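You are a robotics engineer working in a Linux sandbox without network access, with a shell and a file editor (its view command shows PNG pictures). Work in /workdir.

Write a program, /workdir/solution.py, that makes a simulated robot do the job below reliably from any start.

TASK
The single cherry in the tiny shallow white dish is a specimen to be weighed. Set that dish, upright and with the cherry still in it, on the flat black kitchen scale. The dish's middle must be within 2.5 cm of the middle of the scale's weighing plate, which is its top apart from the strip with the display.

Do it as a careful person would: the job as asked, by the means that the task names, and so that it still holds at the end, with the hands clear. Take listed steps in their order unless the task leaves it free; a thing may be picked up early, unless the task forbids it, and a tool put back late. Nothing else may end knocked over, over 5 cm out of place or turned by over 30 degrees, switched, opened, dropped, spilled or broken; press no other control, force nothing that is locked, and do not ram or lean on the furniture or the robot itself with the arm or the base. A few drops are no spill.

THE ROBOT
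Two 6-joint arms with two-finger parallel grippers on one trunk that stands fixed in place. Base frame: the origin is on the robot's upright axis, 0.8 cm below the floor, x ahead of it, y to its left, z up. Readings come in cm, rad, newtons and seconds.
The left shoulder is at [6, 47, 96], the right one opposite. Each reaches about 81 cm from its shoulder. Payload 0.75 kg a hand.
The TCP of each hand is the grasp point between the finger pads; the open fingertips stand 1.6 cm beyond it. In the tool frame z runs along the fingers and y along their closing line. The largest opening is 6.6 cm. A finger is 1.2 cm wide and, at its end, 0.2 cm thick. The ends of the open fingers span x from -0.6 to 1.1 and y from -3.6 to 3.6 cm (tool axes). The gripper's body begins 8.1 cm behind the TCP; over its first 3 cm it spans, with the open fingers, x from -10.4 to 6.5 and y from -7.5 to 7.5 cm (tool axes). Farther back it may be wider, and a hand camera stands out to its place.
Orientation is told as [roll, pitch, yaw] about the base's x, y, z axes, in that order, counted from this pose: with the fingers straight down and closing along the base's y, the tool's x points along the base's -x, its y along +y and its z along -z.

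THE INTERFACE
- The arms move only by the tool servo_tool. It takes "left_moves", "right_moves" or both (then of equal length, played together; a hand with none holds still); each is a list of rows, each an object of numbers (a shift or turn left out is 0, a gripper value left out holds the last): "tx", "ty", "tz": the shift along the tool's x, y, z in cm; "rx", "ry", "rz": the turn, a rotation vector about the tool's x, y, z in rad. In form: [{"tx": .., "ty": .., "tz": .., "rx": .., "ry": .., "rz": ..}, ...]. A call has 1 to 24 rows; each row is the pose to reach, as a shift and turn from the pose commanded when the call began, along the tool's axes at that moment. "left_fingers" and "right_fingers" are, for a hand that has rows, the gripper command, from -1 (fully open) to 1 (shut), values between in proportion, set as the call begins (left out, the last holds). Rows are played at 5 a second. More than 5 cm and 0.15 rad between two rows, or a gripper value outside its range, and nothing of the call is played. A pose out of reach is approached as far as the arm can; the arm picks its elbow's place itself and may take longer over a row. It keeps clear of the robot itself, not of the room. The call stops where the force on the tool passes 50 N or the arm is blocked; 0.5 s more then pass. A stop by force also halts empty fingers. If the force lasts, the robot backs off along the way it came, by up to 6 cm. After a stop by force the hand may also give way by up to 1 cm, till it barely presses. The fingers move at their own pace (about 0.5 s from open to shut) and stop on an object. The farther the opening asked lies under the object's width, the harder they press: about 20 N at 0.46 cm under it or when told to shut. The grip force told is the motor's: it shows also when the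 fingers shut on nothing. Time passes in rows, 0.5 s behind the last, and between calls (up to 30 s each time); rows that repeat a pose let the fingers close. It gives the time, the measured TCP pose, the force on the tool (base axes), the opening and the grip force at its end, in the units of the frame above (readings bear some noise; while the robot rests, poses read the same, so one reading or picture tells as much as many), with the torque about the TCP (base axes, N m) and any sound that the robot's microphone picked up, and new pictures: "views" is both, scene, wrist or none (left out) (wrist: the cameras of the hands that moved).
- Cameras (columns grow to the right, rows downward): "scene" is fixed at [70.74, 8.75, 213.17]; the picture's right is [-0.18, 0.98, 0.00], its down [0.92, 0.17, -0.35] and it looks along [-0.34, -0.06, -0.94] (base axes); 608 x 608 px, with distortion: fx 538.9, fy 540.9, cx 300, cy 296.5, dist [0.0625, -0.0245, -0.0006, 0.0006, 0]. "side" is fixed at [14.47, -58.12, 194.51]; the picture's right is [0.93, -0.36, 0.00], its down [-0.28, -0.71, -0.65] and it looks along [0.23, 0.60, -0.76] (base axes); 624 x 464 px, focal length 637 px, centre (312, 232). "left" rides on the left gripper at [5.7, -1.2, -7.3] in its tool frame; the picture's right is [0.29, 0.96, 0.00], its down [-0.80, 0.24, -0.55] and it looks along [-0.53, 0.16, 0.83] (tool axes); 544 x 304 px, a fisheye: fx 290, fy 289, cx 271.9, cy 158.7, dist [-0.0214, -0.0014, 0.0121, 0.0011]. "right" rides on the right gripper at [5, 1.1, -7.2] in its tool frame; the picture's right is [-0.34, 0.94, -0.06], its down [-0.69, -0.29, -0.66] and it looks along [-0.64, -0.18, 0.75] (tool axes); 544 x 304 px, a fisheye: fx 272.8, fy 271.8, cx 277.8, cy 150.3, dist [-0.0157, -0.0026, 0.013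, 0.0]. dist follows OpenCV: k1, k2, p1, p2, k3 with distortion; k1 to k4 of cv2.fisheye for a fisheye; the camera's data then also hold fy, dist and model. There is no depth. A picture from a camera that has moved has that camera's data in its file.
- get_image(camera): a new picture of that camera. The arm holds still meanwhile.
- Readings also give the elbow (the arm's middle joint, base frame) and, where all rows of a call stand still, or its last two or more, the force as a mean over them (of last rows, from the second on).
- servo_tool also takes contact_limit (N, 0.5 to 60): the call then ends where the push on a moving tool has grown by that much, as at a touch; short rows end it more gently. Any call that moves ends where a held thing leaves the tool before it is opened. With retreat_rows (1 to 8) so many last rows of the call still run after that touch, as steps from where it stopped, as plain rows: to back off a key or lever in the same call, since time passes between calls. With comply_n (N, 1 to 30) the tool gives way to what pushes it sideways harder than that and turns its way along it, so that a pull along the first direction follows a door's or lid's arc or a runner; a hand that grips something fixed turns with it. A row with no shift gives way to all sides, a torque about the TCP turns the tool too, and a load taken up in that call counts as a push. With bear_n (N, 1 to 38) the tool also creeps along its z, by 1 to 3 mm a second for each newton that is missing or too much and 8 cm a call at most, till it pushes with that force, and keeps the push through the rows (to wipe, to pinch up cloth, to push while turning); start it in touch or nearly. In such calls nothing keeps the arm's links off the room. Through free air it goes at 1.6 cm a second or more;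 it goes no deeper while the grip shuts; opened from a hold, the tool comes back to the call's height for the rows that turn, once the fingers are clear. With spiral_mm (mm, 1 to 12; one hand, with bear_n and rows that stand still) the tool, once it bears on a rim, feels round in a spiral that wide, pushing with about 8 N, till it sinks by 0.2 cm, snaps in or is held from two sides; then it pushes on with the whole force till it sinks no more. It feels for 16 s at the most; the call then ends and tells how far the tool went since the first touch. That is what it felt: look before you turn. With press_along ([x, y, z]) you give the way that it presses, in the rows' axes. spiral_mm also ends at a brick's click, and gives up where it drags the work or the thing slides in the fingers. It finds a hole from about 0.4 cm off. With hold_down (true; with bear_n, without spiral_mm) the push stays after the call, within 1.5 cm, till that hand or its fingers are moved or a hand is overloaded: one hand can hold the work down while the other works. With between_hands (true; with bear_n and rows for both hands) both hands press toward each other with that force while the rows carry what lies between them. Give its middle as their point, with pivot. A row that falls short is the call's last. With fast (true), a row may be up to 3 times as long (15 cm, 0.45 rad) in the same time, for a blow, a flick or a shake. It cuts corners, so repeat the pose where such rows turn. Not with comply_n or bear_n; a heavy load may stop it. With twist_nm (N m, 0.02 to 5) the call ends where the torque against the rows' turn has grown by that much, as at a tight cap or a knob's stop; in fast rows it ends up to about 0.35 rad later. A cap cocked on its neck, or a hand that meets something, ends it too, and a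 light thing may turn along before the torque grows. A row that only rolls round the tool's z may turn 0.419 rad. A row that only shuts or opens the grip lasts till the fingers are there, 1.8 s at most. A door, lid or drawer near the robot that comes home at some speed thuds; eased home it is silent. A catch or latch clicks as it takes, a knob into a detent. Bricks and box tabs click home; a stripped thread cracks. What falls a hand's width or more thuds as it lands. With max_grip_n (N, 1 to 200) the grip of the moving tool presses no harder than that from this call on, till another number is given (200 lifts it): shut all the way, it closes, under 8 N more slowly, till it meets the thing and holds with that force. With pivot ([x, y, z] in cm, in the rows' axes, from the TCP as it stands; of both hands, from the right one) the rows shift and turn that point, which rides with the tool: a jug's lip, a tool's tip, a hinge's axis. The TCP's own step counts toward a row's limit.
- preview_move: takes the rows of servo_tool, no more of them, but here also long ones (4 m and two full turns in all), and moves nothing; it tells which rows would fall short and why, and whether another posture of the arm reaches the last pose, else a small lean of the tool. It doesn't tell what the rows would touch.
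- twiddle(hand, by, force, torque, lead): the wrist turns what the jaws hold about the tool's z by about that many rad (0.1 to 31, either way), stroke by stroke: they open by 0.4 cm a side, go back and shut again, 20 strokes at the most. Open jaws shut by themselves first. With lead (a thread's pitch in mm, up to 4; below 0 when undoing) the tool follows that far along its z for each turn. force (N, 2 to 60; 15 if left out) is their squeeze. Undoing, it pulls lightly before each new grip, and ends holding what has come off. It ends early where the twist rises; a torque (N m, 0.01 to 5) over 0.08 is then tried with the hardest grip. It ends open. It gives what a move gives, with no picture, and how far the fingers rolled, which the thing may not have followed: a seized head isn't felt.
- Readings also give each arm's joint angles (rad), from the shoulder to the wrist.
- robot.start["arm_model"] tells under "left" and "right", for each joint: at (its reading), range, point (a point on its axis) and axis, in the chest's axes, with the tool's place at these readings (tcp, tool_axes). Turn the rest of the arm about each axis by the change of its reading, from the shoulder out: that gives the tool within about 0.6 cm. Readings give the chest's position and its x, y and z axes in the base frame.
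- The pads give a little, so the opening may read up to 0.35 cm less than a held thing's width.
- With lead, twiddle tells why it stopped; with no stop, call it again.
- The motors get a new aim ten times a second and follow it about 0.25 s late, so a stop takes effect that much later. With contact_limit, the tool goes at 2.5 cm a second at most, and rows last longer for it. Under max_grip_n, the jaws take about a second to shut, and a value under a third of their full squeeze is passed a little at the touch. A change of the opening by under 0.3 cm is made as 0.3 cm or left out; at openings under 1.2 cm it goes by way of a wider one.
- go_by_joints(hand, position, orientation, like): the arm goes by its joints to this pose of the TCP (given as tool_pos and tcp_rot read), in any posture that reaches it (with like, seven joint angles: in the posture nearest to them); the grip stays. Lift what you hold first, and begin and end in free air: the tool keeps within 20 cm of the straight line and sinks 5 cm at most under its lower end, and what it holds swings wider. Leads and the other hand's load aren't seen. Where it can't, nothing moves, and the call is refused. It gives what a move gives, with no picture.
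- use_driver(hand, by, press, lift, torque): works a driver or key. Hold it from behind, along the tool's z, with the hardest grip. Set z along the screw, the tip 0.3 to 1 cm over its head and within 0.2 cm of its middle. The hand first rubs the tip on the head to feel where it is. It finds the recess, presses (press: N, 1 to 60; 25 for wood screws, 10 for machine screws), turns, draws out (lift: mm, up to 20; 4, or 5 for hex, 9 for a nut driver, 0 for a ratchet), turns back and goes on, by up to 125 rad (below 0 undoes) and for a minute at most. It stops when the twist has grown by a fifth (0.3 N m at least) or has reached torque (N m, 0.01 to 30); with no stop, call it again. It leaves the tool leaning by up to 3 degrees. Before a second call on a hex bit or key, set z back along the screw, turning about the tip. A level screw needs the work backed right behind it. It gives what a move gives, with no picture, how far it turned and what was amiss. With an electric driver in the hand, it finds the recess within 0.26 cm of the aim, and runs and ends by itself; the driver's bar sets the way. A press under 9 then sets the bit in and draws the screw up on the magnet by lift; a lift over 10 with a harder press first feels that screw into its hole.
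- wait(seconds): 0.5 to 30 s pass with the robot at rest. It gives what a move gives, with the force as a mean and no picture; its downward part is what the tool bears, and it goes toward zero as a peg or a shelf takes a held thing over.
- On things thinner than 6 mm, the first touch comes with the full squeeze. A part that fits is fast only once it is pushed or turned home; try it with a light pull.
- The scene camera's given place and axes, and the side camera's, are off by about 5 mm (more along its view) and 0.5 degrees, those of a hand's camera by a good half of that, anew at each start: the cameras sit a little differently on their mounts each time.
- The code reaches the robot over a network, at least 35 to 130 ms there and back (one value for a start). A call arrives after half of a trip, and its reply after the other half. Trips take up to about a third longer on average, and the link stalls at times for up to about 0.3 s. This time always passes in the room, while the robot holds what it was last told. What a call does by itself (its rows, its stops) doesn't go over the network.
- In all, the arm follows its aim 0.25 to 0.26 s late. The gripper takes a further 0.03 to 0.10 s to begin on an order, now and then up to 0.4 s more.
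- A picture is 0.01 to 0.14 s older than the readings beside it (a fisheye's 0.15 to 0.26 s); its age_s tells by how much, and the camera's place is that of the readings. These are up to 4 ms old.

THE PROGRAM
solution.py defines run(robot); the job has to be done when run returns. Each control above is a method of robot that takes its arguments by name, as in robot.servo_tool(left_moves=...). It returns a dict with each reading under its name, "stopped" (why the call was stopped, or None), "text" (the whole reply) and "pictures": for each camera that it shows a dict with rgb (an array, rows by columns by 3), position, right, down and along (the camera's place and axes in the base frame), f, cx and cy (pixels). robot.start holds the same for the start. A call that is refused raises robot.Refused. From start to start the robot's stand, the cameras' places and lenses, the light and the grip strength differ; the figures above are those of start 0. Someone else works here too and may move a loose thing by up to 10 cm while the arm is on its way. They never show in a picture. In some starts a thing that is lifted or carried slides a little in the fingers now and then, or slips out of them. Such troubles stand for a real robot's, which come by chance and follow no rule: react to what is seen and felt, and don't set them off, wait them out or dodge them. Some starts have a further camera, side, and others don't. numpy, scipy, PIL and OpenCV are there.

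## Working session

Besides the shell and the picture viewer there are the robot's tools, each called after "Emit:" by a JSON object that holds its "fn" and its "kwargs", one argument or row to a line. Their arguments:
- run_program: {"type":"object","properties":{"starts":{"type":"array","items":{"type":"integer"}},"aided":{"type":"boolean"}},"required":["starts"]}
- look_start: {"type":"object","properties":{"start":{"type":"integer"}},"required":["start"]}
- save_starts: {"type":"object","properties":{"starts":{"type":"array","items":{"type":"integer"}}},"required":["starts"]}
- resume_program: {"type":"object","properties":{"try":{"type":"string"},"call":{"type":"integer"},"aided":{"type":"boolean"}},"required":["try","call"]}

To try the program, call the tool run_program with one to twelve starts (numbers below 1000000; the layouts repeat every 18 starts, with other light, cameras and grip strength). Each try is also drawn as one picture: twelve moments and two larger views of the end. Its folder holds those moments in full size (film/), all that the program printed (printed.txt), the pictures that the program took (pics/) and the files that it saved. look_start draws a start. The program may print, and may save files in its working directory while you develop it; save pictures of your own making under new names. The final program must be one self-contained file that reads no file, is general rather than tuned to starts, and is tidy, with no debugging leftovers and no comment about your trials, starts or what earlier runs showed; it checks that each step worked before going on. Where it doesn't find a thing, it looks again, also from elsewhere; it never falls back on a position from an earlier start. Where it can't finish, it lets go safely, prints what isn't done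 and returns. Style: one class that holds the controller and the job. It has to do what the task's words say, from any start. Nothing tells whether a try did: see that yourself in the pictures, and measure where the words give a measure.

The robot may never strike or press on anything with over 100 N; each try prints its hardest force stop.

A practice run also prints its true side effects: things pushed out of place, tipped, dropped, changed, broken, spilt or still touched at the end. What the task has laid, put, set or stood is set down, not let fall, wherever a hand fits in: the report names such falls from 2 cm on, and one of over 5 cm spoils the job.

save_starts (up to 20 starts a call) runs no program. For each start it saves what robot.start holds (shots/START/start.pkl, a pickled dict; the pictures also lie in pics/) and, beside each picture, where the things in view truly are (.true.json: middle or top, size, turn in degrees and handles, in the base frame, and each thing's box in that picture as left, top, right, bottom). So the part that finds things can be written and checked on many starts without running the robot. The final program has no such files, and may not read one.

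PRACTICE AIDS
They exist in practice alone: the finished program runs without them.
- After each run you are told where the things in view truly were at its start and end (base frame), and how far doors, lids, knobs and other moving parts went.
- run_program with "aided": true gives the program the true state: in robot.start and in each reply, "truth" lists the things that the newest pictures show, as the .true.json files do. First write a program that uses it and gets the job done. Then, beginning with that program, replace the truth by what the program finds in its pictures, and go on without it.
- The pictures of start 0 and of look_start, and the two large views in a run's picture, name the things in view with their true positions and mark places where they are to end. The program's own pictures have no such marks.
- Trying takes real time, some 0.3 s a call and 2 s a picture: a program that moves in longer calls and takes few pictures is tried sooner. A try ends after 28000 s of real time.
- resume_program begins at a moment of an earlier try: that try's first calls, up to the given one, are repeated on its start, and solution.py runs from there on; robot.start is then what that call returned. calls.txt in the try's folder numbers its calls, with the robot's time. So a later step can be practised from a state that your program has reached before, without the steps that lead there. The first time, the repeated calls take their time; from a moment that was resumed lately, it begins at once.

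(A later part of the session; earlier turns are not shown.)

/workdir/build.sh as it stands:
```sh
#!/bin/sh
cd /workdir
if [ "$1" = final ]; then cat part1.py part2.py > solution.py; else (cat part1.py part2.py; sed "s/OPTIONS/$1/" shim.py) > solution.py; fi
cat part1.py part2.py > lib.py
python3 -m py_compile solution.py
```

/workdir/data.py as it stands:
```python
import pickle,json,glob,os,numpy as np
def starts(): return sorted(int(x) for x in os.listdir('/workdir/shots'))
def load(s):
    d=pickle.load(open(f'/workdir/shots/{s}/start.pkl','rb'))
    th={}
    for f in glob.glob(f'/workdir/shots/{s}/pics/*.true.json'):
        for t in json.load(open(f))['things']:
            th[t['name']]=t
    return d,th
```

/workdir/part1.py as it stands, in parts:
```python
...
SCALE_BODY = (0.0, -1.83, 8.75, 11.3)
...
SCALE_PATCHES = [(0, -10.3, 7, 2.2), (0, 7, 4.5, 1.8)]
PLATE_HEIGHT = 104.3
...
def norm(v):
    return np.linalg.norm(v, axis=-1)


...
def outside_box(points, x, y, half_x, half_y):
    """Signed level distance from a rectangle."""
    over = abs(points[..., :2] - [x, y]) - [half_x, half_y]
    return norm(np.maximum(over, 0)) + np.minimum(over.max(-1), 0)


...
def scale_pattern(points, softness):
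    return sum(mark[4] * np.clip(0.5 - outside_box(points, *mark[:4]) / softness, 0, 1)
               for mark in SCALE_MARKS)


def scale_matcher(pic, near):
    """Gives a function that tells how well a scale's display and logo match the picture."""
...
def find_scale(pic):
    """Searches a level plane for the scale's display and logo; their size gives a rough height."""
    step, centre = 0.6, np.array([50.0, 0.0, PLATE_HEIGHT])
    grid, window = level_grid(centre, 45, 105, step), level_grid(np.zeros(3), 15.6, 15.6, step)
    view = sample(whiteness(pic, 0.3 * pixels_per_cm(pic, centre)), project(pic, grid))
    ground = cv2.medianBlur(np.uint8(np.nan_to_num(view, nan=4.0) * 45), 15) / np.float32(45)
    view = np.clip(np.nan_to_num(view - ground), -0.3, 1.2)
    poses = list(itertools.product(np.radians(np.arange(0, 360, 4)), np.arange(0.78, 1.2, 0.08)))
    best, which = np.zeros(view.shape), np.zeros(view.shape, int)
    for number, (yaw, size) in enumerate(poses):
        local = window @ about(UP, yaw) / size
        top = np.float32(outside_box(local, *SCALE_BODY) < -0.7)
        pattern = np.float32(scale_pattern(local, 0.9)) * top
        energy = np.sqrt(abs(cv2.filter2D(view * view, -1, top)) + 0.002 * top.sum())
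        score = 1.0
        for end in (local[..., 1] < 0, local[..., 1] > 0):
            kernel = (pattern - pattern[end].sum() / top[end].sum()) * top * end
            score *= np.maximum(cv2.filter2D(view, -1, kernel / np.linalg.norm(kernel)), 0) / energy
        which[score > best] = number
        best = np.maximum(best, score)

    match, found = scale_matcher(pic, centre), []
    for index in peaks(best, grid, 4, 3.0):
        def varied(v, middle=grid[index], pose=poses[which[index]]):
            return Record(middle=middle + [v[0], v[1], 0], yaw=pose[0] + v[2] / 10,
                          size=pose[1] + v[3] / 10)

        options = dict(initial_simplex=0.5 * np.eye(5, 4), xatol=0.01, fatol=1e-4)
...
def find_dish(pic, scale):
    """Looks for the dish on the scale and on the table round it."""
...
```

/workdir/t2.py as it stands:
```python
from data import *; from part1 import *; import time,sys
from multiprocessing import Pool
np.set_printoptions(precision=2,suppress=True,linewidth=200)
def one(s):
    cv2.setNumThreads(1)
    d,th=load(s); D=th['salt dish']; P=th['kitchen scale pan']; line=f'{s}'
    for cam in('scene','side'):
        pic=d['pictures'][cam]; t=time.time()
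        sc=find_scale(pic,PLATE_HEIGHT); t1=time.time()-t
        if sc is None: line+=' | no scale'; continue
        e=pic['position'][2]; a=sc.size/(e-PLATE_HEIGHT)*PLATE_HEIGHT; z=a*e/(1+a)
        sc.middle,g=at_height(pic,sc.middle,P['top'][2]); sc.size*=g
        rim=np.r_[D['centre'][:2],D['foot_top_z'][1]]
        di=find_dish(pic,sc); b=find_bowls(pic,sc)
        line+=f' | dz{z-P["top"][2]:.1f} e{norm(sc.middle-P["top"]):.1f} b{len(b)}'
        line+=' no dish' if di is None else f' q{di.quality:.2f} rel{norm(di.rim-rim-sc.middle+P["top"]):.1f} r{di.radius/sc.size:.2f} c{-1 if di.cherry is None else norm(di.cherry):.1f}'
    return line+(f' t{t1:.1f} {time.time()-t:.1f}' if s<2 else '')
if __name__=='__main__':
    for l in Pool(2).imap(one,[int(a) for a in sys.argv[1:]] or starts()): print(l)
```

```bash
cd /workdir && cat runs/006_start2/dev.txt runs/006_start13/dev.txt | cut -c1-220; ls runs/006_start2/pics
```

```text
start  dish [53.3, 2.5, 103.5] 0 pan [52.8, 19.3, 104.1] -134.0
survey
   scene plate [ 52.78  17.61 104.15] dish [ 53.22   0.88 104.66] r3.38 [-0.01  0.06  0.  ] 
transfer
plan left side -1 lean 40 pick -59 put -32 [ 52.78  17.61 104.15] cost 0.8
face_dish
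  t8.4 l 4 [ 28.2   47.12 120.56] err [ 0.22  0.07 -0.25] [ 0  5  4  3 -4  0] drag [ 0 -1 -1] F7 o 6.59   
  t10.0 r 4 [ 28.19 -46.92 120.57] err [ 0.21  0.07 -0.24] [1 9 0 2 1 4] drag [ 0 -1 -1] F9 o 6.59   
  t13.0 l 11 [ 20.88  30.95 120.79] err [-0.32 -0.17 -0.02] [-27   0   0  13   5 -22] drag [-1 -1 -1] F10 o 6.59   
  t16.6 l 11 [ 45.51   7.1  113.51] err [-0.14  0.09  0.46] [ -3  -2 -11   8  14   2] drag [ 1  1 -1] F23 o 6.59   cherry [53.3, 2.5, 103.8]  
    fit fixed (3.5, 6, 0) q0.94 [0.01 0.   0.05] [-0. -0.] 
    fit hand (4.5, 4.5, 0.13) q0.91 [ 0.48  2.5  -1.51] [0.61 2.32] 
    cal [-0.89 -2.39  1.13] [-1.64 -1.62  0.66]
plan left side -1 lean 40 pick -51 put -32 [ 52.78  17.61 104.15] cost 0.6
take
  t20.2 l 9 [ 49.14   2.9  107.13] err [ 0.1  -0.12  0.23] [ 0  2 -8  0  0  3] drag [-1  1 -1] F16 o 2.45   
    fit hand (2, 2, 0.13) q0.85 [-0.25 -0.3   0.32] [ 0.29 -0.45] 
    cal [-0.62 -2.07  0.84] [-1.22 -1.57  0.34]
  t21.9 l 2 [ 48.78   2.62 106.99] err [ 0.02 -0.08 -0.19] [ 0  3 -1 -5  0  3] drag [-1  1 -1] F24 o 2.45   
    fit hand (2, 2, 0.13) q0.85 [-0.07  0.04  0.04] [ 0.04 -0.01] 
    cal [-0.54 -2.1   0.81] [-1.21 -1.59  0.32]
  t24.1 l 5 [ 51.3    1.01 104.  ] err [-0.   -0.01  0.18] [ -1   2 -10   3   9  -2] drag [ 1  1 -1] F28 o 2.45   cherry [53.5, 2.5, 103.8]  
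    fit hand (2, 2, 0) q0.73 [-0.05 -0.17  0.12] [-0.02 -0.34] 
    cal [-0.49 -1.93  0.7 ] [-0.97 -1.37  0.2 ]
  t25.8 l 3 [ 51.4    0.97 103.97] err [ 0.1  -0.04 -0.03] [ 1  3 -4 -2  0  4] drag [ 1  1 -1] F24 o 0.5   dish [53.4, 2.4, 103.6] 3 cherry [53.0, 1.5, 103.9]  
    fit hand (1.5, 1.5, 0.2) q0.71 [-0.05 -0.12  0.11] [ 2.04 -1.53] 
carry
  t28.6 l 6 [ 51.36   1.07 107.04] err [-0.09 -0.02 -0.25] [-1  0  4  2  1 -2] drag [ 1  1 -1] F32 o 0.5   dish [53.3, 2.5, 106.6] 0 cherry [53.0, 1.5, 107.0]  
    fit hand (1.5, 1.5, 0.2) q0.68 [-0.01  0.02  0.06] [0.09 0.11] 
  t33.1 l 15 [ 51.8   17.05 106.92] err [ 0.08 -0.1  -0.31] [ 0  5  1 -3 -6 -2] drag [ 1 -1  1] F22 o 0.5   dish [53.1, 19.1, 106.4] 0 cherry [53.1, 18.1, 106.7]  
    fit hand (1.5, 1.5, 0.2) q0.67 [0.05 0.01 0.02] [ 0.37 -0.21] 
    fit fixed (3.5, 6, 0) q0.74 [ 0.07 -0.02 -0.6 ] [ 0.37 -0.21] 
  t35.6 l 2 [ 51.49  17.19 106.36] err [-0.06 -0.05 -0.09] [ 0  0  1 -2  0  0] drag [ 1 -1  1] F22 o 0.48   dish [52.7, 19.3, 105.8] 0 cherry [52.7, 18.3, 106.2]  
    fit hand (1.5, 1.5, 0.2) q0.66 [-0.04  0.01 -0.01] [-0.08  0.04] 
set_down
  t37.5 l 2 [ 51.53  17.23 105.91] err [0.04 0.04 0.05] [ 2 -1  2 -2 -4  1] drag [1 0 1] F18 o 0.48   dish [52.8, 19.3, 105.3] 0 cherry [52.8, 18.3, 105.7]  
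  t38.7 l 2 [ 51.76  17.18 105.9 ] err [ 0.27 -0.01  0.54] [  1  -5   0   9 -17   4] drag [0 1 1] F19 o 0.48   dish [53.0, 19.3, 105.4] 1 cherry [53.0, 18.3, 105.7]  
  t39.9 l 2 [ 51.75  17.18 105.92] err [ 0.26 -0.01  1.06] [  0 -10  -8  10  -9   5] drag [-1  1  1] F19 o 0.5   cherry [53.0, 18.3, 105.8]  
withdraw
  t41.3 l 3 [ 51.72  17.21 105.77] err [-0.03  0.03 -0.15] [ 1  0  1 -4  0 -3] drag [-1  1  1] F6 o 1.97   dish [53.4, 19.8, 105.3] 0 cherry [53.4, 18.9, 105.7]  
  t43.5 l 7 [ 50.36  17.65 109.44] err [ 0.04 -0.01 -0.05] [ 0  2 -1  0  1  2] drag [-1 -1 -1] F9 o 1.98   dish [53.3, 19.8, 105.3] 0 cherry [53.3, 18.9, 105.7]  
  t45.4 l 6 [ 45.07  19.45 117.1 ] err [-0.05  0.12 -0.24] [  1  -8  19   0 -14  -1] drag [-1 -1 -1] F9 o 1.98   
  t48.4 l 11 [ 22.62  32.36 120.76] err [ 0.11 -0.12 -0.05] [-1  4 -1  1 -2  0] drag [-1 -1  1] F16 o 1.98   
survey
  t59.4 l 8 [ 13.85  26.72 120.81] err [-0.12  0.21 -0.  ] [-6 -6  4  5  2  1] drag [-1 -1  1] F7 o 1.98   
  t63.4 r 16 [ 13.79 -26.21 120.85] err [-0.18  0.3   0.04] [ 36   5  -4 -28  -2  17] drag [ 1 -1 -1] F5 o 6.59   
   scene plate [ 52.78  17.61 104.15] dish [ 53.22   0.88 104.66] r3.38 [-0.01  0.06  0.  ] 
start  dish [62.3, -7.0, 108.2] 0 pan [61.5, 10.5, 108.9] -133.0
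survey
   scene plate [ 61.03  11.98 109.2 ] dish [ 61.66  -5.62 109.74] r3.47 [0.06 0.09 0.  ] 
transfer
plan right side -1 lean 55 pick 22 put 39 [ 51.91   1.13 107.27] cost 13.1
face_dish
  t12.2 l 4 [ 28.1   47.01 120.48] err [ 0.12 -0.04 -0.33] [-7  4  8  6 -2 -7] drag [ 0 -1 -1] F7 o 6.6   
  t13.8 r 4 [ 28.24 -46.91 120.65] err [ 0.26  0.06 -0.16] [ 0 12 -4  4  3  1] drag [ 0 -1 -1] F10 o 6.6   
  t16.6 r 10 [ 23.09 -33.13 120.73] err [-0.03  0.09 -0.08] [ 23   1   1 -22   0  13] drag [ 1 -1  1] F16 o 6.6   
  t20.4 r 15 [ 52.05 -12.08 116.04] err [-0.12 -0.29  0.21] [  0 -10   8  -8   0   3] drag [-1  1 -1] F22 o 6.6   cherry [62.3, -7.0, 108.6]  
    fit fixed (3.5, 6, 0) q0.95 [-0.01 -0.01  0.04] [-0.01  0.  ] 
    fit hand (4.5, 4.5, 0.13) q0.81 [ 0.88 -1.33 -0.86] [-3.65 -0.76] 
    cal [-0.79  0.88  0.65] [-2.4  -0.6   2.79]
plan right side 1 lean 50 pick 58 put 61 [ 51.91   1.13 107.27] cost 12.8
take
  t28.6 r 12 [ 56.68  -7.44 112.26] err [-0.18  0.15 -0.02] [1 0 0 7 3 0] drag [-1  1 -1] F30 o 2.42   
    fit hand (2, 2, 0.13) q0.87 [-0.25  0.08 -0.54] [-0.44  1.26] 
    cal [-0.62  0.77  1.06] [-1.62 -1.59  2.34]
  t31.1 r 6 [ 59.9   -4.14 108.41] err [ 0.15  0.28 -0.06] [  4  22 -40 -11  20   9] drag [ 1  1 -1] F37 o 2.42   cherry [62.5, -7.1, 108.6]  
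  t32.3 r 2 [ 59.67  -4.31 108.63] err [-0.08  0.11  0.16] [ 2  1 -8  0  5  2] drag [-1 -1  1] F40 o 2.42   
    fit hand (2, 2, 0) q0.60 [ 0.1  -0.02  0.  ] [-0.58  0.38] 
    cal [-0.72  0.79  1.07] [-1.45 -2.25  2.46]
  t34.3 r 3 [ 59.65  -4.37 108.62] err [-0.02 -0.06 -0.01] [ 0 -5 12  0 -8 -4] drag [-1 -1  1] F31 o 0.65   dish [62.2, -6.8, 108.3] 1 cherry [62.0, -6.0, 108.6]  
    fit hand (1.5, 1.5, 0.2) q0.67 [-0.19  0.33 -0.01] [-3.01  1.52] 
carry
  t37.0 r 6 [ 59.81  -4.78 111.59] err [-0.03 -0.09 -0.41] [ -2  -7  25   7 -12 -11] drag [-1 -1 -1] F11 o 0.64   dish [62.4, -7.1, 111.3] 3 cherry [62.2, -6.4, 111.7]  
    fit hand (1.5, 1.5, 0.2) q0.67 [ 0. -0. -0.] [-0.19  0.26] 
  t40.7 r 11 [ 50.09   1.77 112.1 ] err [ 0.08 -0.18  0.1 ] [  0  -4   5 -13  -2   8] drag [ 1 -1  1] F34 o 0.64   dish [52.7, -0.4, 111.6] 3 cherry [52.5, 0.3, 112.0]  
    fit hand (1.5, 1.5, 0.2) q0.71 [-0.04 -0.03  0.03] [ 0.01 -1.42] 
    fit fixed (3.5, 6, 0) q0.79 [-0.08 -0.13  0.73] [ 0.01 -1.42] 
  t44.1 r 6 [ 49.87   2.01 109.55] err [-0.1   0.03  0.28] [ 1 -3 -1  0  1 -2] drag [0 0 1] F7 o 0.64   dish [52.5, -0.2, 109.0] 2 cherry [52.3, 0.5, 109.4]  
    fit hand (1.5, 1.5, 0.2) q0.70 [-0.01  0.   -0.02] [-0.08  0.04] 
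set_down
  t46.0 r 2 [ 49.87   2.05 109.31] err [0.   0.04 0.26] [ 0  1 -9  0  6  1] drag [ 0 -1  1] F22 o 0.64   dish [52.5, -0.2, 108.8] 3 cherry [52.3, 0.6, 109.2]  
  t47.2 r 2 [ 49.87   2.07 108.9 ] err [0.   0.06 0.35] [  0   1 -13   0  10   2] drag [ 0 -1  1] F28 o 0.64   dish [52.5, -0.2, 108.4] 3 cherry [52.3, 0.6, 108.8]  
  t48.4 r 2 [ 49.86   2.07 108.88] err [-0.01  0.06  0.83] [  0  -3 -15   4   7  -3] drag [-1 -1  1] F29 o 0.64   
withdraw
  t49.7 r 3 [ 49.81   2.09 108.79] err [-0.05  0.02 -0.09] [0 0 1 0 0 3] drag [-1 -1  1] F13 o 2.04   dish [52.7, -0.2, 108.2] 0 cherry [53.1, 0.5, 108.6]  
  t51.9 r 7 [ 48.55   0.76 112.19] err [-0.03  0.09 -0.13] [-1  2 -2 11  2 -8] drag [-1 -1 -1] F8 o 2.04   
  t53.9 r 6 [ 44.32  -4.43 118.52] err [ 0.07 -0.1  -0.3 ] [ 0  0  8 -9 -2  4] drag [-1 -1  1] F18 o 2.04   
  t57.5 r 14 [ 20.66 -30.33 120.6 ] err [ 0.18  0.13 -0.21] [ -4  -1   9   2 -15  -2] drag [-1 -1  1] F16 o 2.04   
survey
   scene plate [ 61.03  11.98 109.2 ] dish [ 52.11   1.21 109.74] r3.47 [0.27 0.76 0.  ] 
transfer
plan left side -1 lean 50 pick -52 put -47 [ 61.03  11.98 109.2 ] cost 1.9
face_dish
  t67.9 l 12 [ 20.51  30.51 121.  ] err [-0.02  0.    0.19] [-8  1 -8  9  5  2] drag [-1 -1 -1] F3 o 6.6   
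  t71.3 l 13 [ 43.61   8.66 116.93] err [-0.09  0.21  0.56] [ -2 -10   0  12   0  -1] drag [ 1  1 -1] F9 o 6.6   
    fit fixed (3.5, 6, 0) q0.96 [-0.   -0.    0.03] [0. 0.] 
    fit hand (4.5, 4.5, 0.13) q0.84 [ 1.83 -1.09 -1.88] [ 5.17 -2.8 ] 
    cal [-1.39  1.9   1.57] [ 3.28 -2.29 -4.31]
plan left side -1 lean 50 pick -59 put -54 [ 61.03  11.98 109.2 ] cost 2.7
take
  t75.2 l 10 [ 47.81   0.49 111.15] err [-0.12 -0.01 -0.21] [-1  1  1  0  5 -5] drag [-1  1 -1] F23 o 2.42   
    fit hand (2, 2, 0.13) q0.78 [-0.09 -0.07  0.28] [0.99 0.39] 
    cal [-1.32  2.01  1.23] [ 3.15 -3.28 -4.66]
  t76.9 l 2 [ 47.83   0.37 111.43] err [-0.03 -0.02 -0.27] [-1  4 -2  4  7  1] drag [-1  1 -1] F27 o 2.42   
    fit hand (2, 2, 0.13) q0.83 [ 0.03  0.04 -0.03] [0.03 0.08] 
    cal [-1.35  1.97  1.26] [ 3.1  -3.35 -4.63]
  t79.4 l 6 [ 50.8   -2.78 108.24] err [-0.09 -0.09 -0.04] [-1  2 -4 -1  4  0] drag [ 1  1 -1] F32 o 2.42   
    fit hand (2, 2, 0) q0.64 [0.12 0.05 0.14] [-0.18 -0.31] 
    cal [-1.48  1.92  1.13] [ 3.29 -3.05 -4.7 ]
  t81.2 l 3 [ 50.84  -2.78 108.28] err [0.04 0.   0.04] [ 0  0  0  0 -2  0] drag [ 1  1 -1] F13 o 0.8   dish [52.7, -0.6, 108.3] 1 cherry [52.5, -0.5, 108.7]  
    fit hand (1.5, 1.5, 0.2) q0.63 [ 0.02 -0.5  -0.01] [1.6  0.96] 
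carry
  t84.0 l 6 [ 51.    -2.31 111.81] err [ 0.17 -0.02  0.17] [  2   8 -19  -3   9   5] drag [ 1 -1 -1] F14 o 0.8   dish [52.8, -0.2, 111.9] 2 cherry [52.6, 0.0, 112.3]  
    fit hand (1.5, 1.5, 0.2) q0.55 [-0.16  0.09  0.16] [-1.15 -2.07] 
  t88.0 l 13 [ 60.01   8.29 111.2 ] err [-0.04  0.12 -0.34] [  4  -9  27 -12 -15   5] drag [ 1  1 -1] F35 o 0.76   dish [61.8, 10.8, 111.5] 4 cherry [61.5, 10.9, 111.9]  
    fit hand (1.5, 1.5, 0.2) q0.52 [ 0.09 -0.09  0.05] [ 2.69 -1.1 ] 
    fit fixed (3.5, 6, 0) q0.65 [ 0.73  0.6  -1.51] [ 2.69 -1.1 ]  cherry [61.6, 10.9, 111.9] 
  t90.8 l 3 [ 59.83   8.02 110.63] err [ 0.14 -0.05 -0.22] [ 0  7 -7  2  2 -2] drag [ 1 -1  1] F37 o 0.76   dish [61.6, 10.6, 110.9] 2 cherry [61.4, 10.7, 111.3]  
    fit hand (1.5, 1.5, 0.2) q0.59 [ 0.15 -0.06 -0.22] [1.9  4.03]  cherry [61.4, 10.7, 111.2] 
set_down
  t92.6 l 2 [ 59.89   8.   110.36] err [ 0.06 -0.02  0.23] [  0   3 -11   2   5  -4] drag [ 1 -1  1] F34 o 0.76   dish [61.7, 10.6, 110.6] 2 cherry [61.5, 10.6, 111.0]  
  t93.8 l 2 [ 59.82   8.11 110.04] err [-0.01  0.09  0.41] [ 0 -6  1  1 -3 -5] drag [ 1 -1  1] F34 o 0.76   dish [61.6, 10.7, 110.3] 2 cherry [61.4, 10.7, 110.7]  
  t95.0 l 2 [ 59.94   8.02 110.09] err [0.11 0.   0.96] [  0  -8  -3   3 -14  -4] drag [1 0 1] F11 o 0.76   dish [61.7, 10.6, 110.3] 4 cherry [61.5, 10.7, 110.7]  
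withdraw
  t96.4 l 3 [ 59.93   8.   110.01] err [-0.01 -0.02 -0.08] [ 0  1 -1  2  1 -1] drag [1 0 1] F8 o 1.96   dish [62.0, 10.8, 110.2] 0 cherry [61.9, 10.9, 110.5]  
  t98.6 l 7 [ 58.52   9.28 113.58] err [-0.11  0.04 -0.  ] [ 0 -6 11 -3 -5  0] drag [ 1 -1 -1] F10 o 1.96   
  t100.6 l 6 [ 53.93  13.67 120.39] err [-0.08 -0.02  0.03] [-2 -5  8  4 -7  0] drag [ 1 -1  1] F22 o 1.96   
  t104.4 l 12 [ 24.46  34.95 120.62] err [ 0.13  0.08 -0.19] [ 5  1  5  0 -3  0] drag [ 1 -1  1] F14 o 1.96   
survey
  t115.5 l 9 [ 13.67  26.63 120.91] err [-0.3   0.12  0.1 ] [-30 -11   5  22  -4 -17] drag [-1 -1 -1] F14 o 1.96   
  t117.5 r 6 [ 13.77 -26.53 120.7 ] err [-0.2  -0.02 -0.11] [14 -3  6 -7 -2  9] drag [ 1  0 -1] F12 o 2.04   
   scene plate [ 61.03  11.98 109.2 ] dish [ 52.11   1.21 109.74] r3.47 [0.27 0.76 0.  ] 
000_left.json
000_left.png
000_right.json
000_right.png
000_scene.json
000_scene.png
000_side.json
000_side.png
001_scene.json
001_scene.png
008_scene.json
008_scene.png
009_left.json
009_left.png
011_left.json
011_left.png
014_left.json
014_left.png
016_left.json
016_left.png
018_left.json
018_left.png
021_left.json
021_left.png
023_left.json
023_left.png
024_scene.json
024_scene.png
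026_left.json
026_left.png
036_scene.json
036_scene.png
037_side.json
037_side.png
041_scene.json
041_scene.png
042_side.json
042_side.png
```

View /workdir/runs/006_start13/film.png

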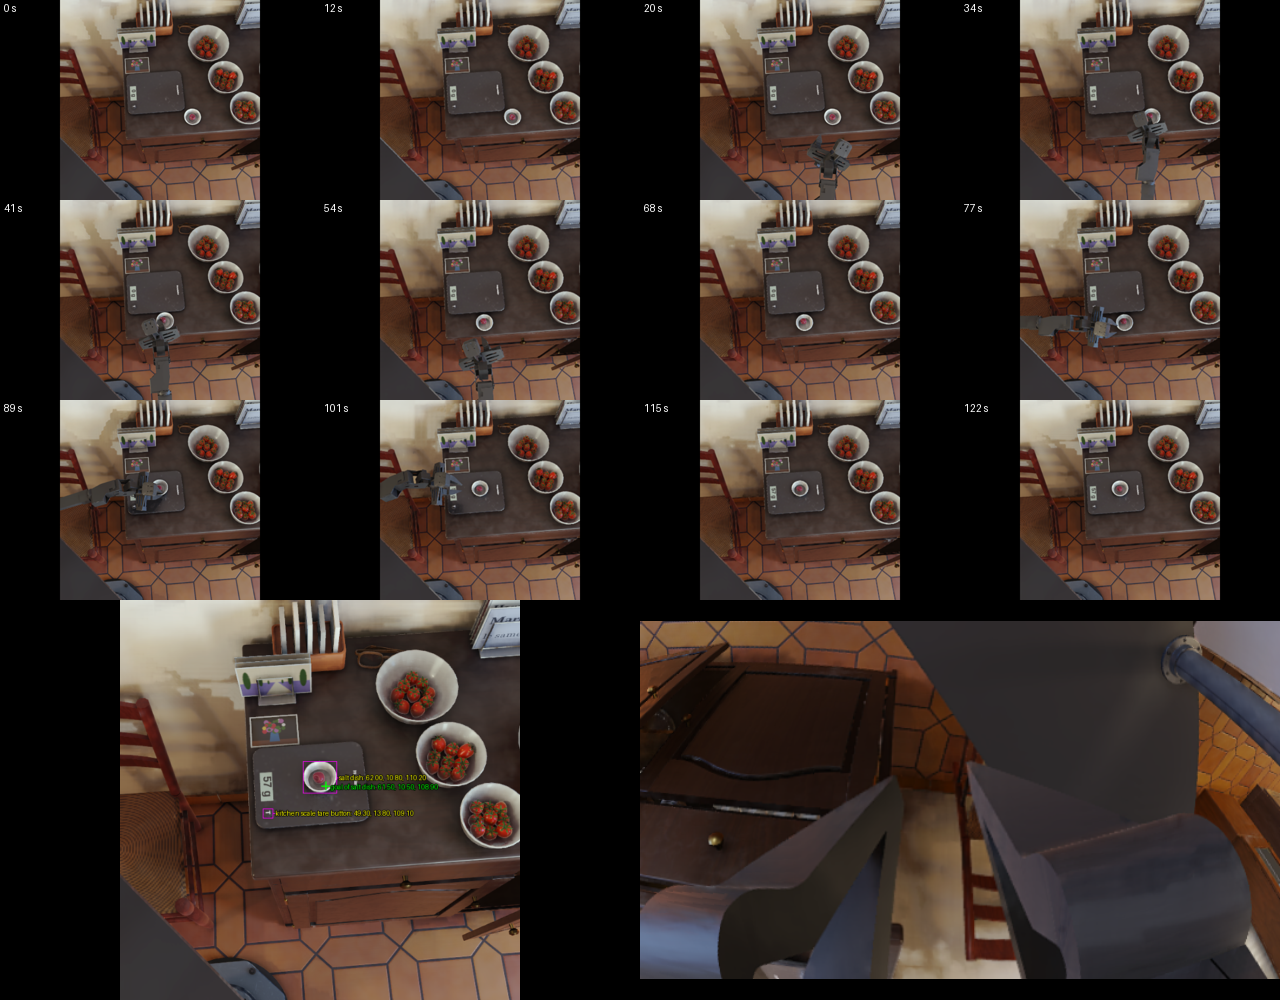

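```bash
cd /workdir && cat runs/006_start2/pics/036_scene.json; cat >> data.py <<'E'
def runpic(path):
    from PIL import Image
    c=json.load(open(path+'.json')); c={k:(np.array(v) if isinstance(v,list) else v) for k,v in c.items()}
    c['rgb']=np.array(Image.open(path+'.png').convert('RGB')); return c
E
cat > t6.py <<'E'
from data import *; from lib import *; import sys
np.set_printoptions(precision=2,suppress=True,linewidth=200)
for p in sys.argv[1:]:
    pic=runpic(p.rsplit('.',1)[0]); sc=find_scale(pic); print(p,sc,sc and scale_matcher(pic,sc.middle)(sc),sc and find_dish(pic,sc))
E
python3 t6.py runs/006_start2/pics/036_scene.png runs/006_start2/pics/037_side.png
```

```text
{"position": [60.89, 4.93, 208.5], "right": [-0.1356, 0.9908, 0.0], "down": [0.9673, 0.1324, -0.2163], "along": [-0.2143, -0.0293, -0.9763], "f": 502.2, "cx": 308.0, "cy": 311.9, "fy": 502.7, "dist": [0.0304, -0.0246, -0.0016, 0.0014, 0], "model": "radial", "age_s": 0.083}runs/006_start2/pics/036_scene.png None None None
runs/006_start2/pics/037_side.png None None None
```

```bash
cd /workdir && python3 - <<'E'
s=open('part1.py').read()
old=s[s.index("        top = np.float32(outside_box(local"):s.index("        which[score > best]")]
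new='''        top = np.float32(outside_box(local, *SCALE_BODY) < -0.7)
        ends = [outside_box(local, *patch) < 0 for patch in SCALE_PATCHES]
        pattern = scale_pattern(local, 0.9)
        score = cv2.filter2D(plain, -1, top / top.sum()) ** 2
        score /= cv2.filter2D(view * view + 0.004, -1, np.float32(sum(ends)))
        for end in ends:
            kernel = (pattern - pattern[end].mean()) * end
            score *= np.maximum(cv2.filter2D(view, -1, kernel / np.linalg.norm(kernel)), 0)
'''
s=s.replace(old,new)
s=s.replace('''    poses = list(itertools''','''    plain = np.float32(abs(view) < 0.15)
    poses = list(itertools''')
open('part1.py','w').write(s)
s=open('t2.py').read()
s=s.replace("find_scale(pic,PLATE_HEIGHT)","find_scale(pic)").replace("e=pic['position'][2]; a=sc.size/(e-PLATE_HEIGHT)*PLATE_HEIGHT; z=a*e/(1+a)","z=sc.middle[2]")
open('t2.py','w').write(s)
E
./build.sh; export OMP_NUM_THREADS=1 OPENBLAS_NUM_THREADS=1; ls runs/006_start7/pics/*s*.png runs/006_start13/pics/*s*e.png | tail -30 | tr '\n' ' '; time python3 t6.py runs/006_start2/pics/036_scene.png runs/006_start2/pics/037_side.png runs/006_start7/pics/03*_s*.png  runs/006_start13/pics/06*_s*.png; python3 t2.py
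```

```text
runs/006_start13/pics/000_scene.png runs/006_start13/pics/000_side.png runs/006_start13/pics/001_scene.png runs/006_start13/pics/008_scene.png runs/006_start13/pics/024_scene.png runs/006_start13/pics/036_scene.png runs/006_start13/pics/040_scene.png runs/006_start13/pics/056_scene.png runs/006_start13/pics/068_scene.png runs/006_start13/pics/069_side.png runs/006_start13/pics/073_scene.png runs/006_start13/pics/074_side.png runs/006_start7/pics/000_scene.png runs/006_start7/pics/000_side.png runs/006_start7/pics/001_scene.png runs/006_start7/pics/008_scene.png runs/006_start7/pics/024_scene.png runs/006_start7/pics/035_scene.png runs/006_start7/pics/036_side.png runs/006_start7/pics/040_scene.png runs/006_start7/pics/041_side.png runs/006_start2/pics/036_scene.png namespace(middle=array([ 52.77,  17.61, 104.16]), yaw=np.float64(3.953091554147523), size=np.float64(0.9986730579988541)) [0.95 0.96] namespace(rim=array([ 53.24,  18.08, 106.52]), axis=array([-0.,  0.,  1.]), radius=np.float64(3.3675459312575575), quality=np.float64(0.9466861211767132), cherry=array([-0.06, -1.04,  0.  ]))
runs/006_start2/pics/037_side.png namespace(middle=array([ 52.53,  19.53, 105.  ]), yaw=np.float64(3.947990626051037), size=np.float64(1.0066666722020954)) [0.94 0.94] namespace(rim=array([ 52.92,  20.04, 107.37]), axis=array([-0.,  0.,  1.]), radius=np.float64(3.332988894256827), quality=np.float64(0.9060843441478398), cherry=array([-0.1 , -0.88,  0.  ]))
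runs/006_start7/pics/035_scene.png namespace(middle=array([49.59, -3.02, 96.61]), yaw=np.float64(3.027908251848772), size=np.float64(0.9262625261124265)) [0.95 0.9 ] namespace(rim=array([50.21, -2.98, 98.79]), axis=array([-0.,  0.,  1.]), radius=np.float64(3.094868705602529), quality=np.float64(0.946958251702553), cherry=array([-0.44, -0.37,  0.  ]))
runs/006_start7/pics/036_side.png None None None
runs/006_start13/pics/068_scene.png namespace(middle=array([ 61.  ,  11.96, 109.27]), yaw=np.float64(3.964009484682125), size=np.float64(1.0476597188721894)) [0.95 0.95] namespace(rim=array([ 61.4 ,  12.11, 111.74]), axis=array([-0., -0.,  1.]), radius=np.float64(3.4493146462111963), quality=np.float64(0.9516291993492227), cherry=array([-0.14,  0.23,  0.  ]))
runs/006_start13/pics/069_side.png namespace(middle=array([ 61.18,  10.31, 109.07]), yaw=np.float64(3.9687967294656037), size=np.float64(1.045722955278382)) [0.95 0.94] namespace(rim=array([ 61.68,  10.56, 111.54]), axis=array([-0., -0.,  1.]), radius=np.float64(3.4948066437469065), quality=np.float64(0.940709835187341), cherry=array([-0.26,  0.34,  0.  ]))
0 | dz-0.1 e1.0 b4 q0.94 rel0.2 r3.34 c0.0 | dz-0.7 e0.4 b6 q0.94 rel0.1 r3.33 c0.1 t5.8 7.7
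1 | dz0.2 e0.5 b4 q0.95 rel0.1 r3.35 c0.0 | dz0.1 e0.4 b5 q0.93 rel0.1 r3.44 c0.1 t5.7 7.7
2 | dz0.0 e1.7 b5 q0.94 rel0.1 r3.39 c0.1 | dz0.8 e0.3 b6 q0.86 rel0.2 r3.30 c0.1
3 | dz-0.2 e0.2 b6 q0.96 rel0.1 r3.32 c0.0 | dz0.1 e0.3 b3 q0.94 rel0.3 r3.30 c0.1
4 | dz-0.5 e0.5 b5 q0.95 rel0.1 r3.35 c0.1 | dz-0.3 e0.1 b4 q0.94 rel0.3 r3.34 c0.0
5 | dz-0.7 e1.0 b4 q0.94 rel0.3 r3.40 c0.1 | dz-0.3 e1.3 b4 q0.94 rel0.5 r3.31 c0.3
6 | dz0.2 e0.6 b5 q0.95 rel0.2 r3.30 c0.0 | dz-0.5 e1.0 b6 q0.95 rel0.1 r3.36 c0.1
7 | dz0.3 e0.5 b3 q0.95 rel0.4 r3.35 c0.1 | dz0.3 e0.3 b3 q0.90 rel0.2 r3.36 c0.1
8 | dz-0.1 e0.8 b6 q0.94 rel0.1 r3.35 c0.1 | dz0.3 e0.5 b6 q0.94 rel0.2 r3.33 c0.1
9 | dz-0.9 e2.0 b5 q0.94 rel0.3 r3.38 c0.1 | dz-0.2 e1.1 b3 q0.93 rel0.3 r3.32 c0.5
10 | dz-0.5 e0.4 b6 q0.95 rel0.2 r3.31 c0.1 | dz0.0 e0.6 b1 q0.92 rel0.2 r3.32 c0.1
11 | dz-0.4 e1.2 b5 q0.95 rel0.2 r3.32 c0.0 | dz-0.5 e0.6 b2 q0.92 rel0.1 r3.33 c0.1
12 | dz-0.2 e0.4 b6 q0.95 rel0.1 r3.30 c0.0 | dz-0.5 e0.5 b6 q0.94 rel0.1 r3.35 c0.1
13 | dz0.3 e1.6 b6 q0.95 rel0.2 r3.31 c0.1 | dz0.1 e0.4 b5 q0.95 rel0.1 r3.34 c0.1
14 | dz0.1 e0.9 b6 q0.94 rel0.1 r3.35 c0.0 | dz-0.2 e0.7 b4 q0.84 rel0.1 r3.30 c0.1
15 | dz-0.3 e0.7 b6 q0.93 rel0.1 r3.39 c0.1 | dz0.3 e1.0 b5 q0.90 rel0.4 r3.31 c0.1
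16 | dz0.1 e0.7 b2 q0.94 rel0.2 r3.31 c0.0 | dz0.1 e0.7 b5 q0.93 rel0.2 r3.33 c0.1
17 | dz0.1 e0.4 b6 q0.94 rel0.1 r3.30 c0.0 | dz0.0 e0.5 b6 q0.91 rel0.1 r3.31 c0.0
18 | dz-0.4 e0.8 b4 q0.94 rel0.1 r3.35 c0.1 | dz-0.7 e0.4 b6 q0.87 rel0.2 r3.30 c0.1
19 | dz1.0 e1.4 b4 q0.94 rel0.3 r3.34 c0.1 | dz0.3 e0.1 b0 q0.94 rel0.0 r3.35 c0.1
20 | dz0.5 e1.1 b5 q0.94 rel0.1 r3.30 c0.0 | dz0.3 e0.5 b3 q0.94 rel0.3 r3.30 c0.1
21 | dz-0.1 e0.4 b6 q0.95 rel0.2 r3.41 c0.0 | dz-0.2 e0.8 b6 q0.93 rel0.1 r3.33 c0.1
22 | dz-0.6 e0.4 b3 q0.95 rel0.2 r3.38 c0.1 | dz-0.1 e0.8 b6 q0.95 rel0.3 r3.31 c0.1
23 | dz-0.8 e0.6 b6 q0.94 rel0.2 r3.40 c0.2 | dz-0.7 e0.8 b2 q0.92 rel0.1 r3.30 c0.1
24 | dz0.1 e1.8 b6 q0.94 rel0.3 r3.36 c0.2 | dz0.1 e0.7 b5 q0.94 rel0.3 r3.31 c0.1
25 | dz0.2 e0.6 b3 q0.94 rel0.1 r3.30 c0.1 | dz-0.1 e0.9 b3 q0.92 rel0.2 r3.33 c0.1
26 | dz-0.0 e0.8 b6 q0.94 rel0.2 r3.34 c0.0 | dz0.1 e0.6 b6 q0.90 rel0.1 r3.32 c0.1
27 | dz-0.5 e1.5 b4 q0.95 rel0.0 r3.37 c0.0 | dz-0.5 e0.9 b5 q0.95 rel0.2 r3.34 c0.1
28 | dz-0.4 e1.0 b6 q0.95 rel0.2 r3.32 c0.0 | dz0.2 e1.1 b6 q0.88 rel0.3 r3.28 c0.1
29 | dz-0.3 e0.8 b5 q0.95 rel0.2 r3.31 c0.1 | dz-0.0 e0.5 b6 q0.92 rel0.3 r3.29 c0.1
30 | dz0.2 e1.0 b6 q0.95 rel0.2 r3.32 c0.0 | dz-0.1 e0.4 b5 q0.95 rel0.1 r3.35 c0.1
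31 | dz0.4 e1.4 b6 q0.94 rel0.2 r3.34 c0.1 | dz0.1 e0.2 b4 q0.92 rel0.1 r3.32 c0.2
32 | dz-0.1 e1.3 b6 q0.95 rel0.1 r3.31 c0.1 | dz-0.3 e0.4 b4 q0.94 rel0.1 r3.33 c0.1
33 | dz-0.4 e1.2 b6 q0.95 rel0.3 r3.34 c0.0 | dz-0.6 e0.5 b6 q0.80 rel0.2 r3.25 c0.2
34 | dz0.4 e0.7 b5 q0.95 rel0.1 r3.32 c0.0 | dz0.4 e0.5 b6 q0.94 rel0.2 r3.29 c0.2
35 | dz0.1 e0.6 b6 q0.92 rel0.2 r3.31 c0.1 | dz0.2 e0.3 b6 q0.90 rel0.2 r3.30 c0.1
36 | dz-0.8 e0.3 b6 q0.95 rel0.2 r3.31 c0.0 | dz-0.4 e0.5 b6 q0.70 rel0.2 r3.29 c0.1
37 | dz0.9 e2.0 b5 q0.95 rel0.4 r3.35 c0.1 | dz0.6 e0.8 b3 q0.93 rel0.1 r3.31 c0.1
38 | dz0.1 e0.8 b3 q0.94 rel0.1 r3.35 c0.1 | dz0.3 e0.7 b5 no dish
39 | dz-0.2 e0.9 b6 q0.95 rel0.2 r3.37 c0.1 | dz0.2 e0.6 b1 q0.92 rel0.2 r3.28 c0.0
40 | dz-0.4 e0.7 b6 q0.94 rel0.3 r3.31 c0.0 | dz-0.1 e0.6 b6 q0.94 rel0.3 r3.34 c0.1
41 | dz-1.4 e1.9 b6 q0.95 rel0.1 r3.35 c0.1 | dz-0.2 e0.2 b5 q0.95 rel0.3 r3.34 c0.1
42 | dz-0.2 e1.1 b6 q0.95 rel0.1 r3.36 c0.1 | dz0.2 e0.2 b6 q0.95 rel0.3 r3.33 c0.0
43 | dz-0.1 e0.7 b6 q0.94 rel0.2 r3.33 c0.1 | no scale
44 | dz0.2 e1.3 b4 q0.94 rel0.1 r3.31 c0.1 | dz-0.2 e0.8 b6 q0.94 rel0.1 r3.31 c0.2
45 | dz-0.8 e0.4 b5 q0.95 rel0.1 r3.43 c0.1 | dz0.5 e2.4 b2 q0.94 rel0.5 r3.32 c0.1
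46 | dz-0.2 e0.5 b6 q0.94 rel0.1 r3.33 c0.0 | dz-0.0 e0.2 b3 q0.92 rel0.2 r3.30 c0.0
47 | dz-0.3 e0.8 b6 q0.95 rel0.3 r3.33 c0.0 | dz-0.4 e0.3 b5 q0.96 rel0.2 r3.32 c0.1
48 | dz-0.4 e0.2 b3 q0.94 rel0.0 r3.35 c0.0 | dz0.1 e0.5 b3 q0.90 rel0.2 r3.35 c0.1
49 | dz0.3 e1.0 b6 q0.95 rel0.1 r3.34 c0.0 | dz0.1 e0.4 b6 q0.88 rel0.1 r3.31 c0.1
50 | dz0.4 e0.9 b6 q0.94 rel0.2 r3.36 c0.1 | dz0.1 e1.1 b1 q0.94 rel0.3 r3.32 c0.2
51 | dz-0.1 e0.4 b4 q0.94 rel0.4 r3.31 c0.0 | dz-0.7 e0.9 b6 q0.88 rel0.1 r3.32 c0.0
52 | dz0.7 e0.8 b5 q0.95 rel0.1 r3.32 c0.1 | dz0.2 e1.2 b6 q0.78 rel0.1 r3.23 c0.2
53 | dz-0.1 e0.8 b5 q0.94 rel0.1 r3.32 c0.1 | dz-0.2 e1.0 b3 q0.92 rel0.1 r3.30 c0.1
real	0m44.959s
user	0m44.750s
sys	0m0.196s
```

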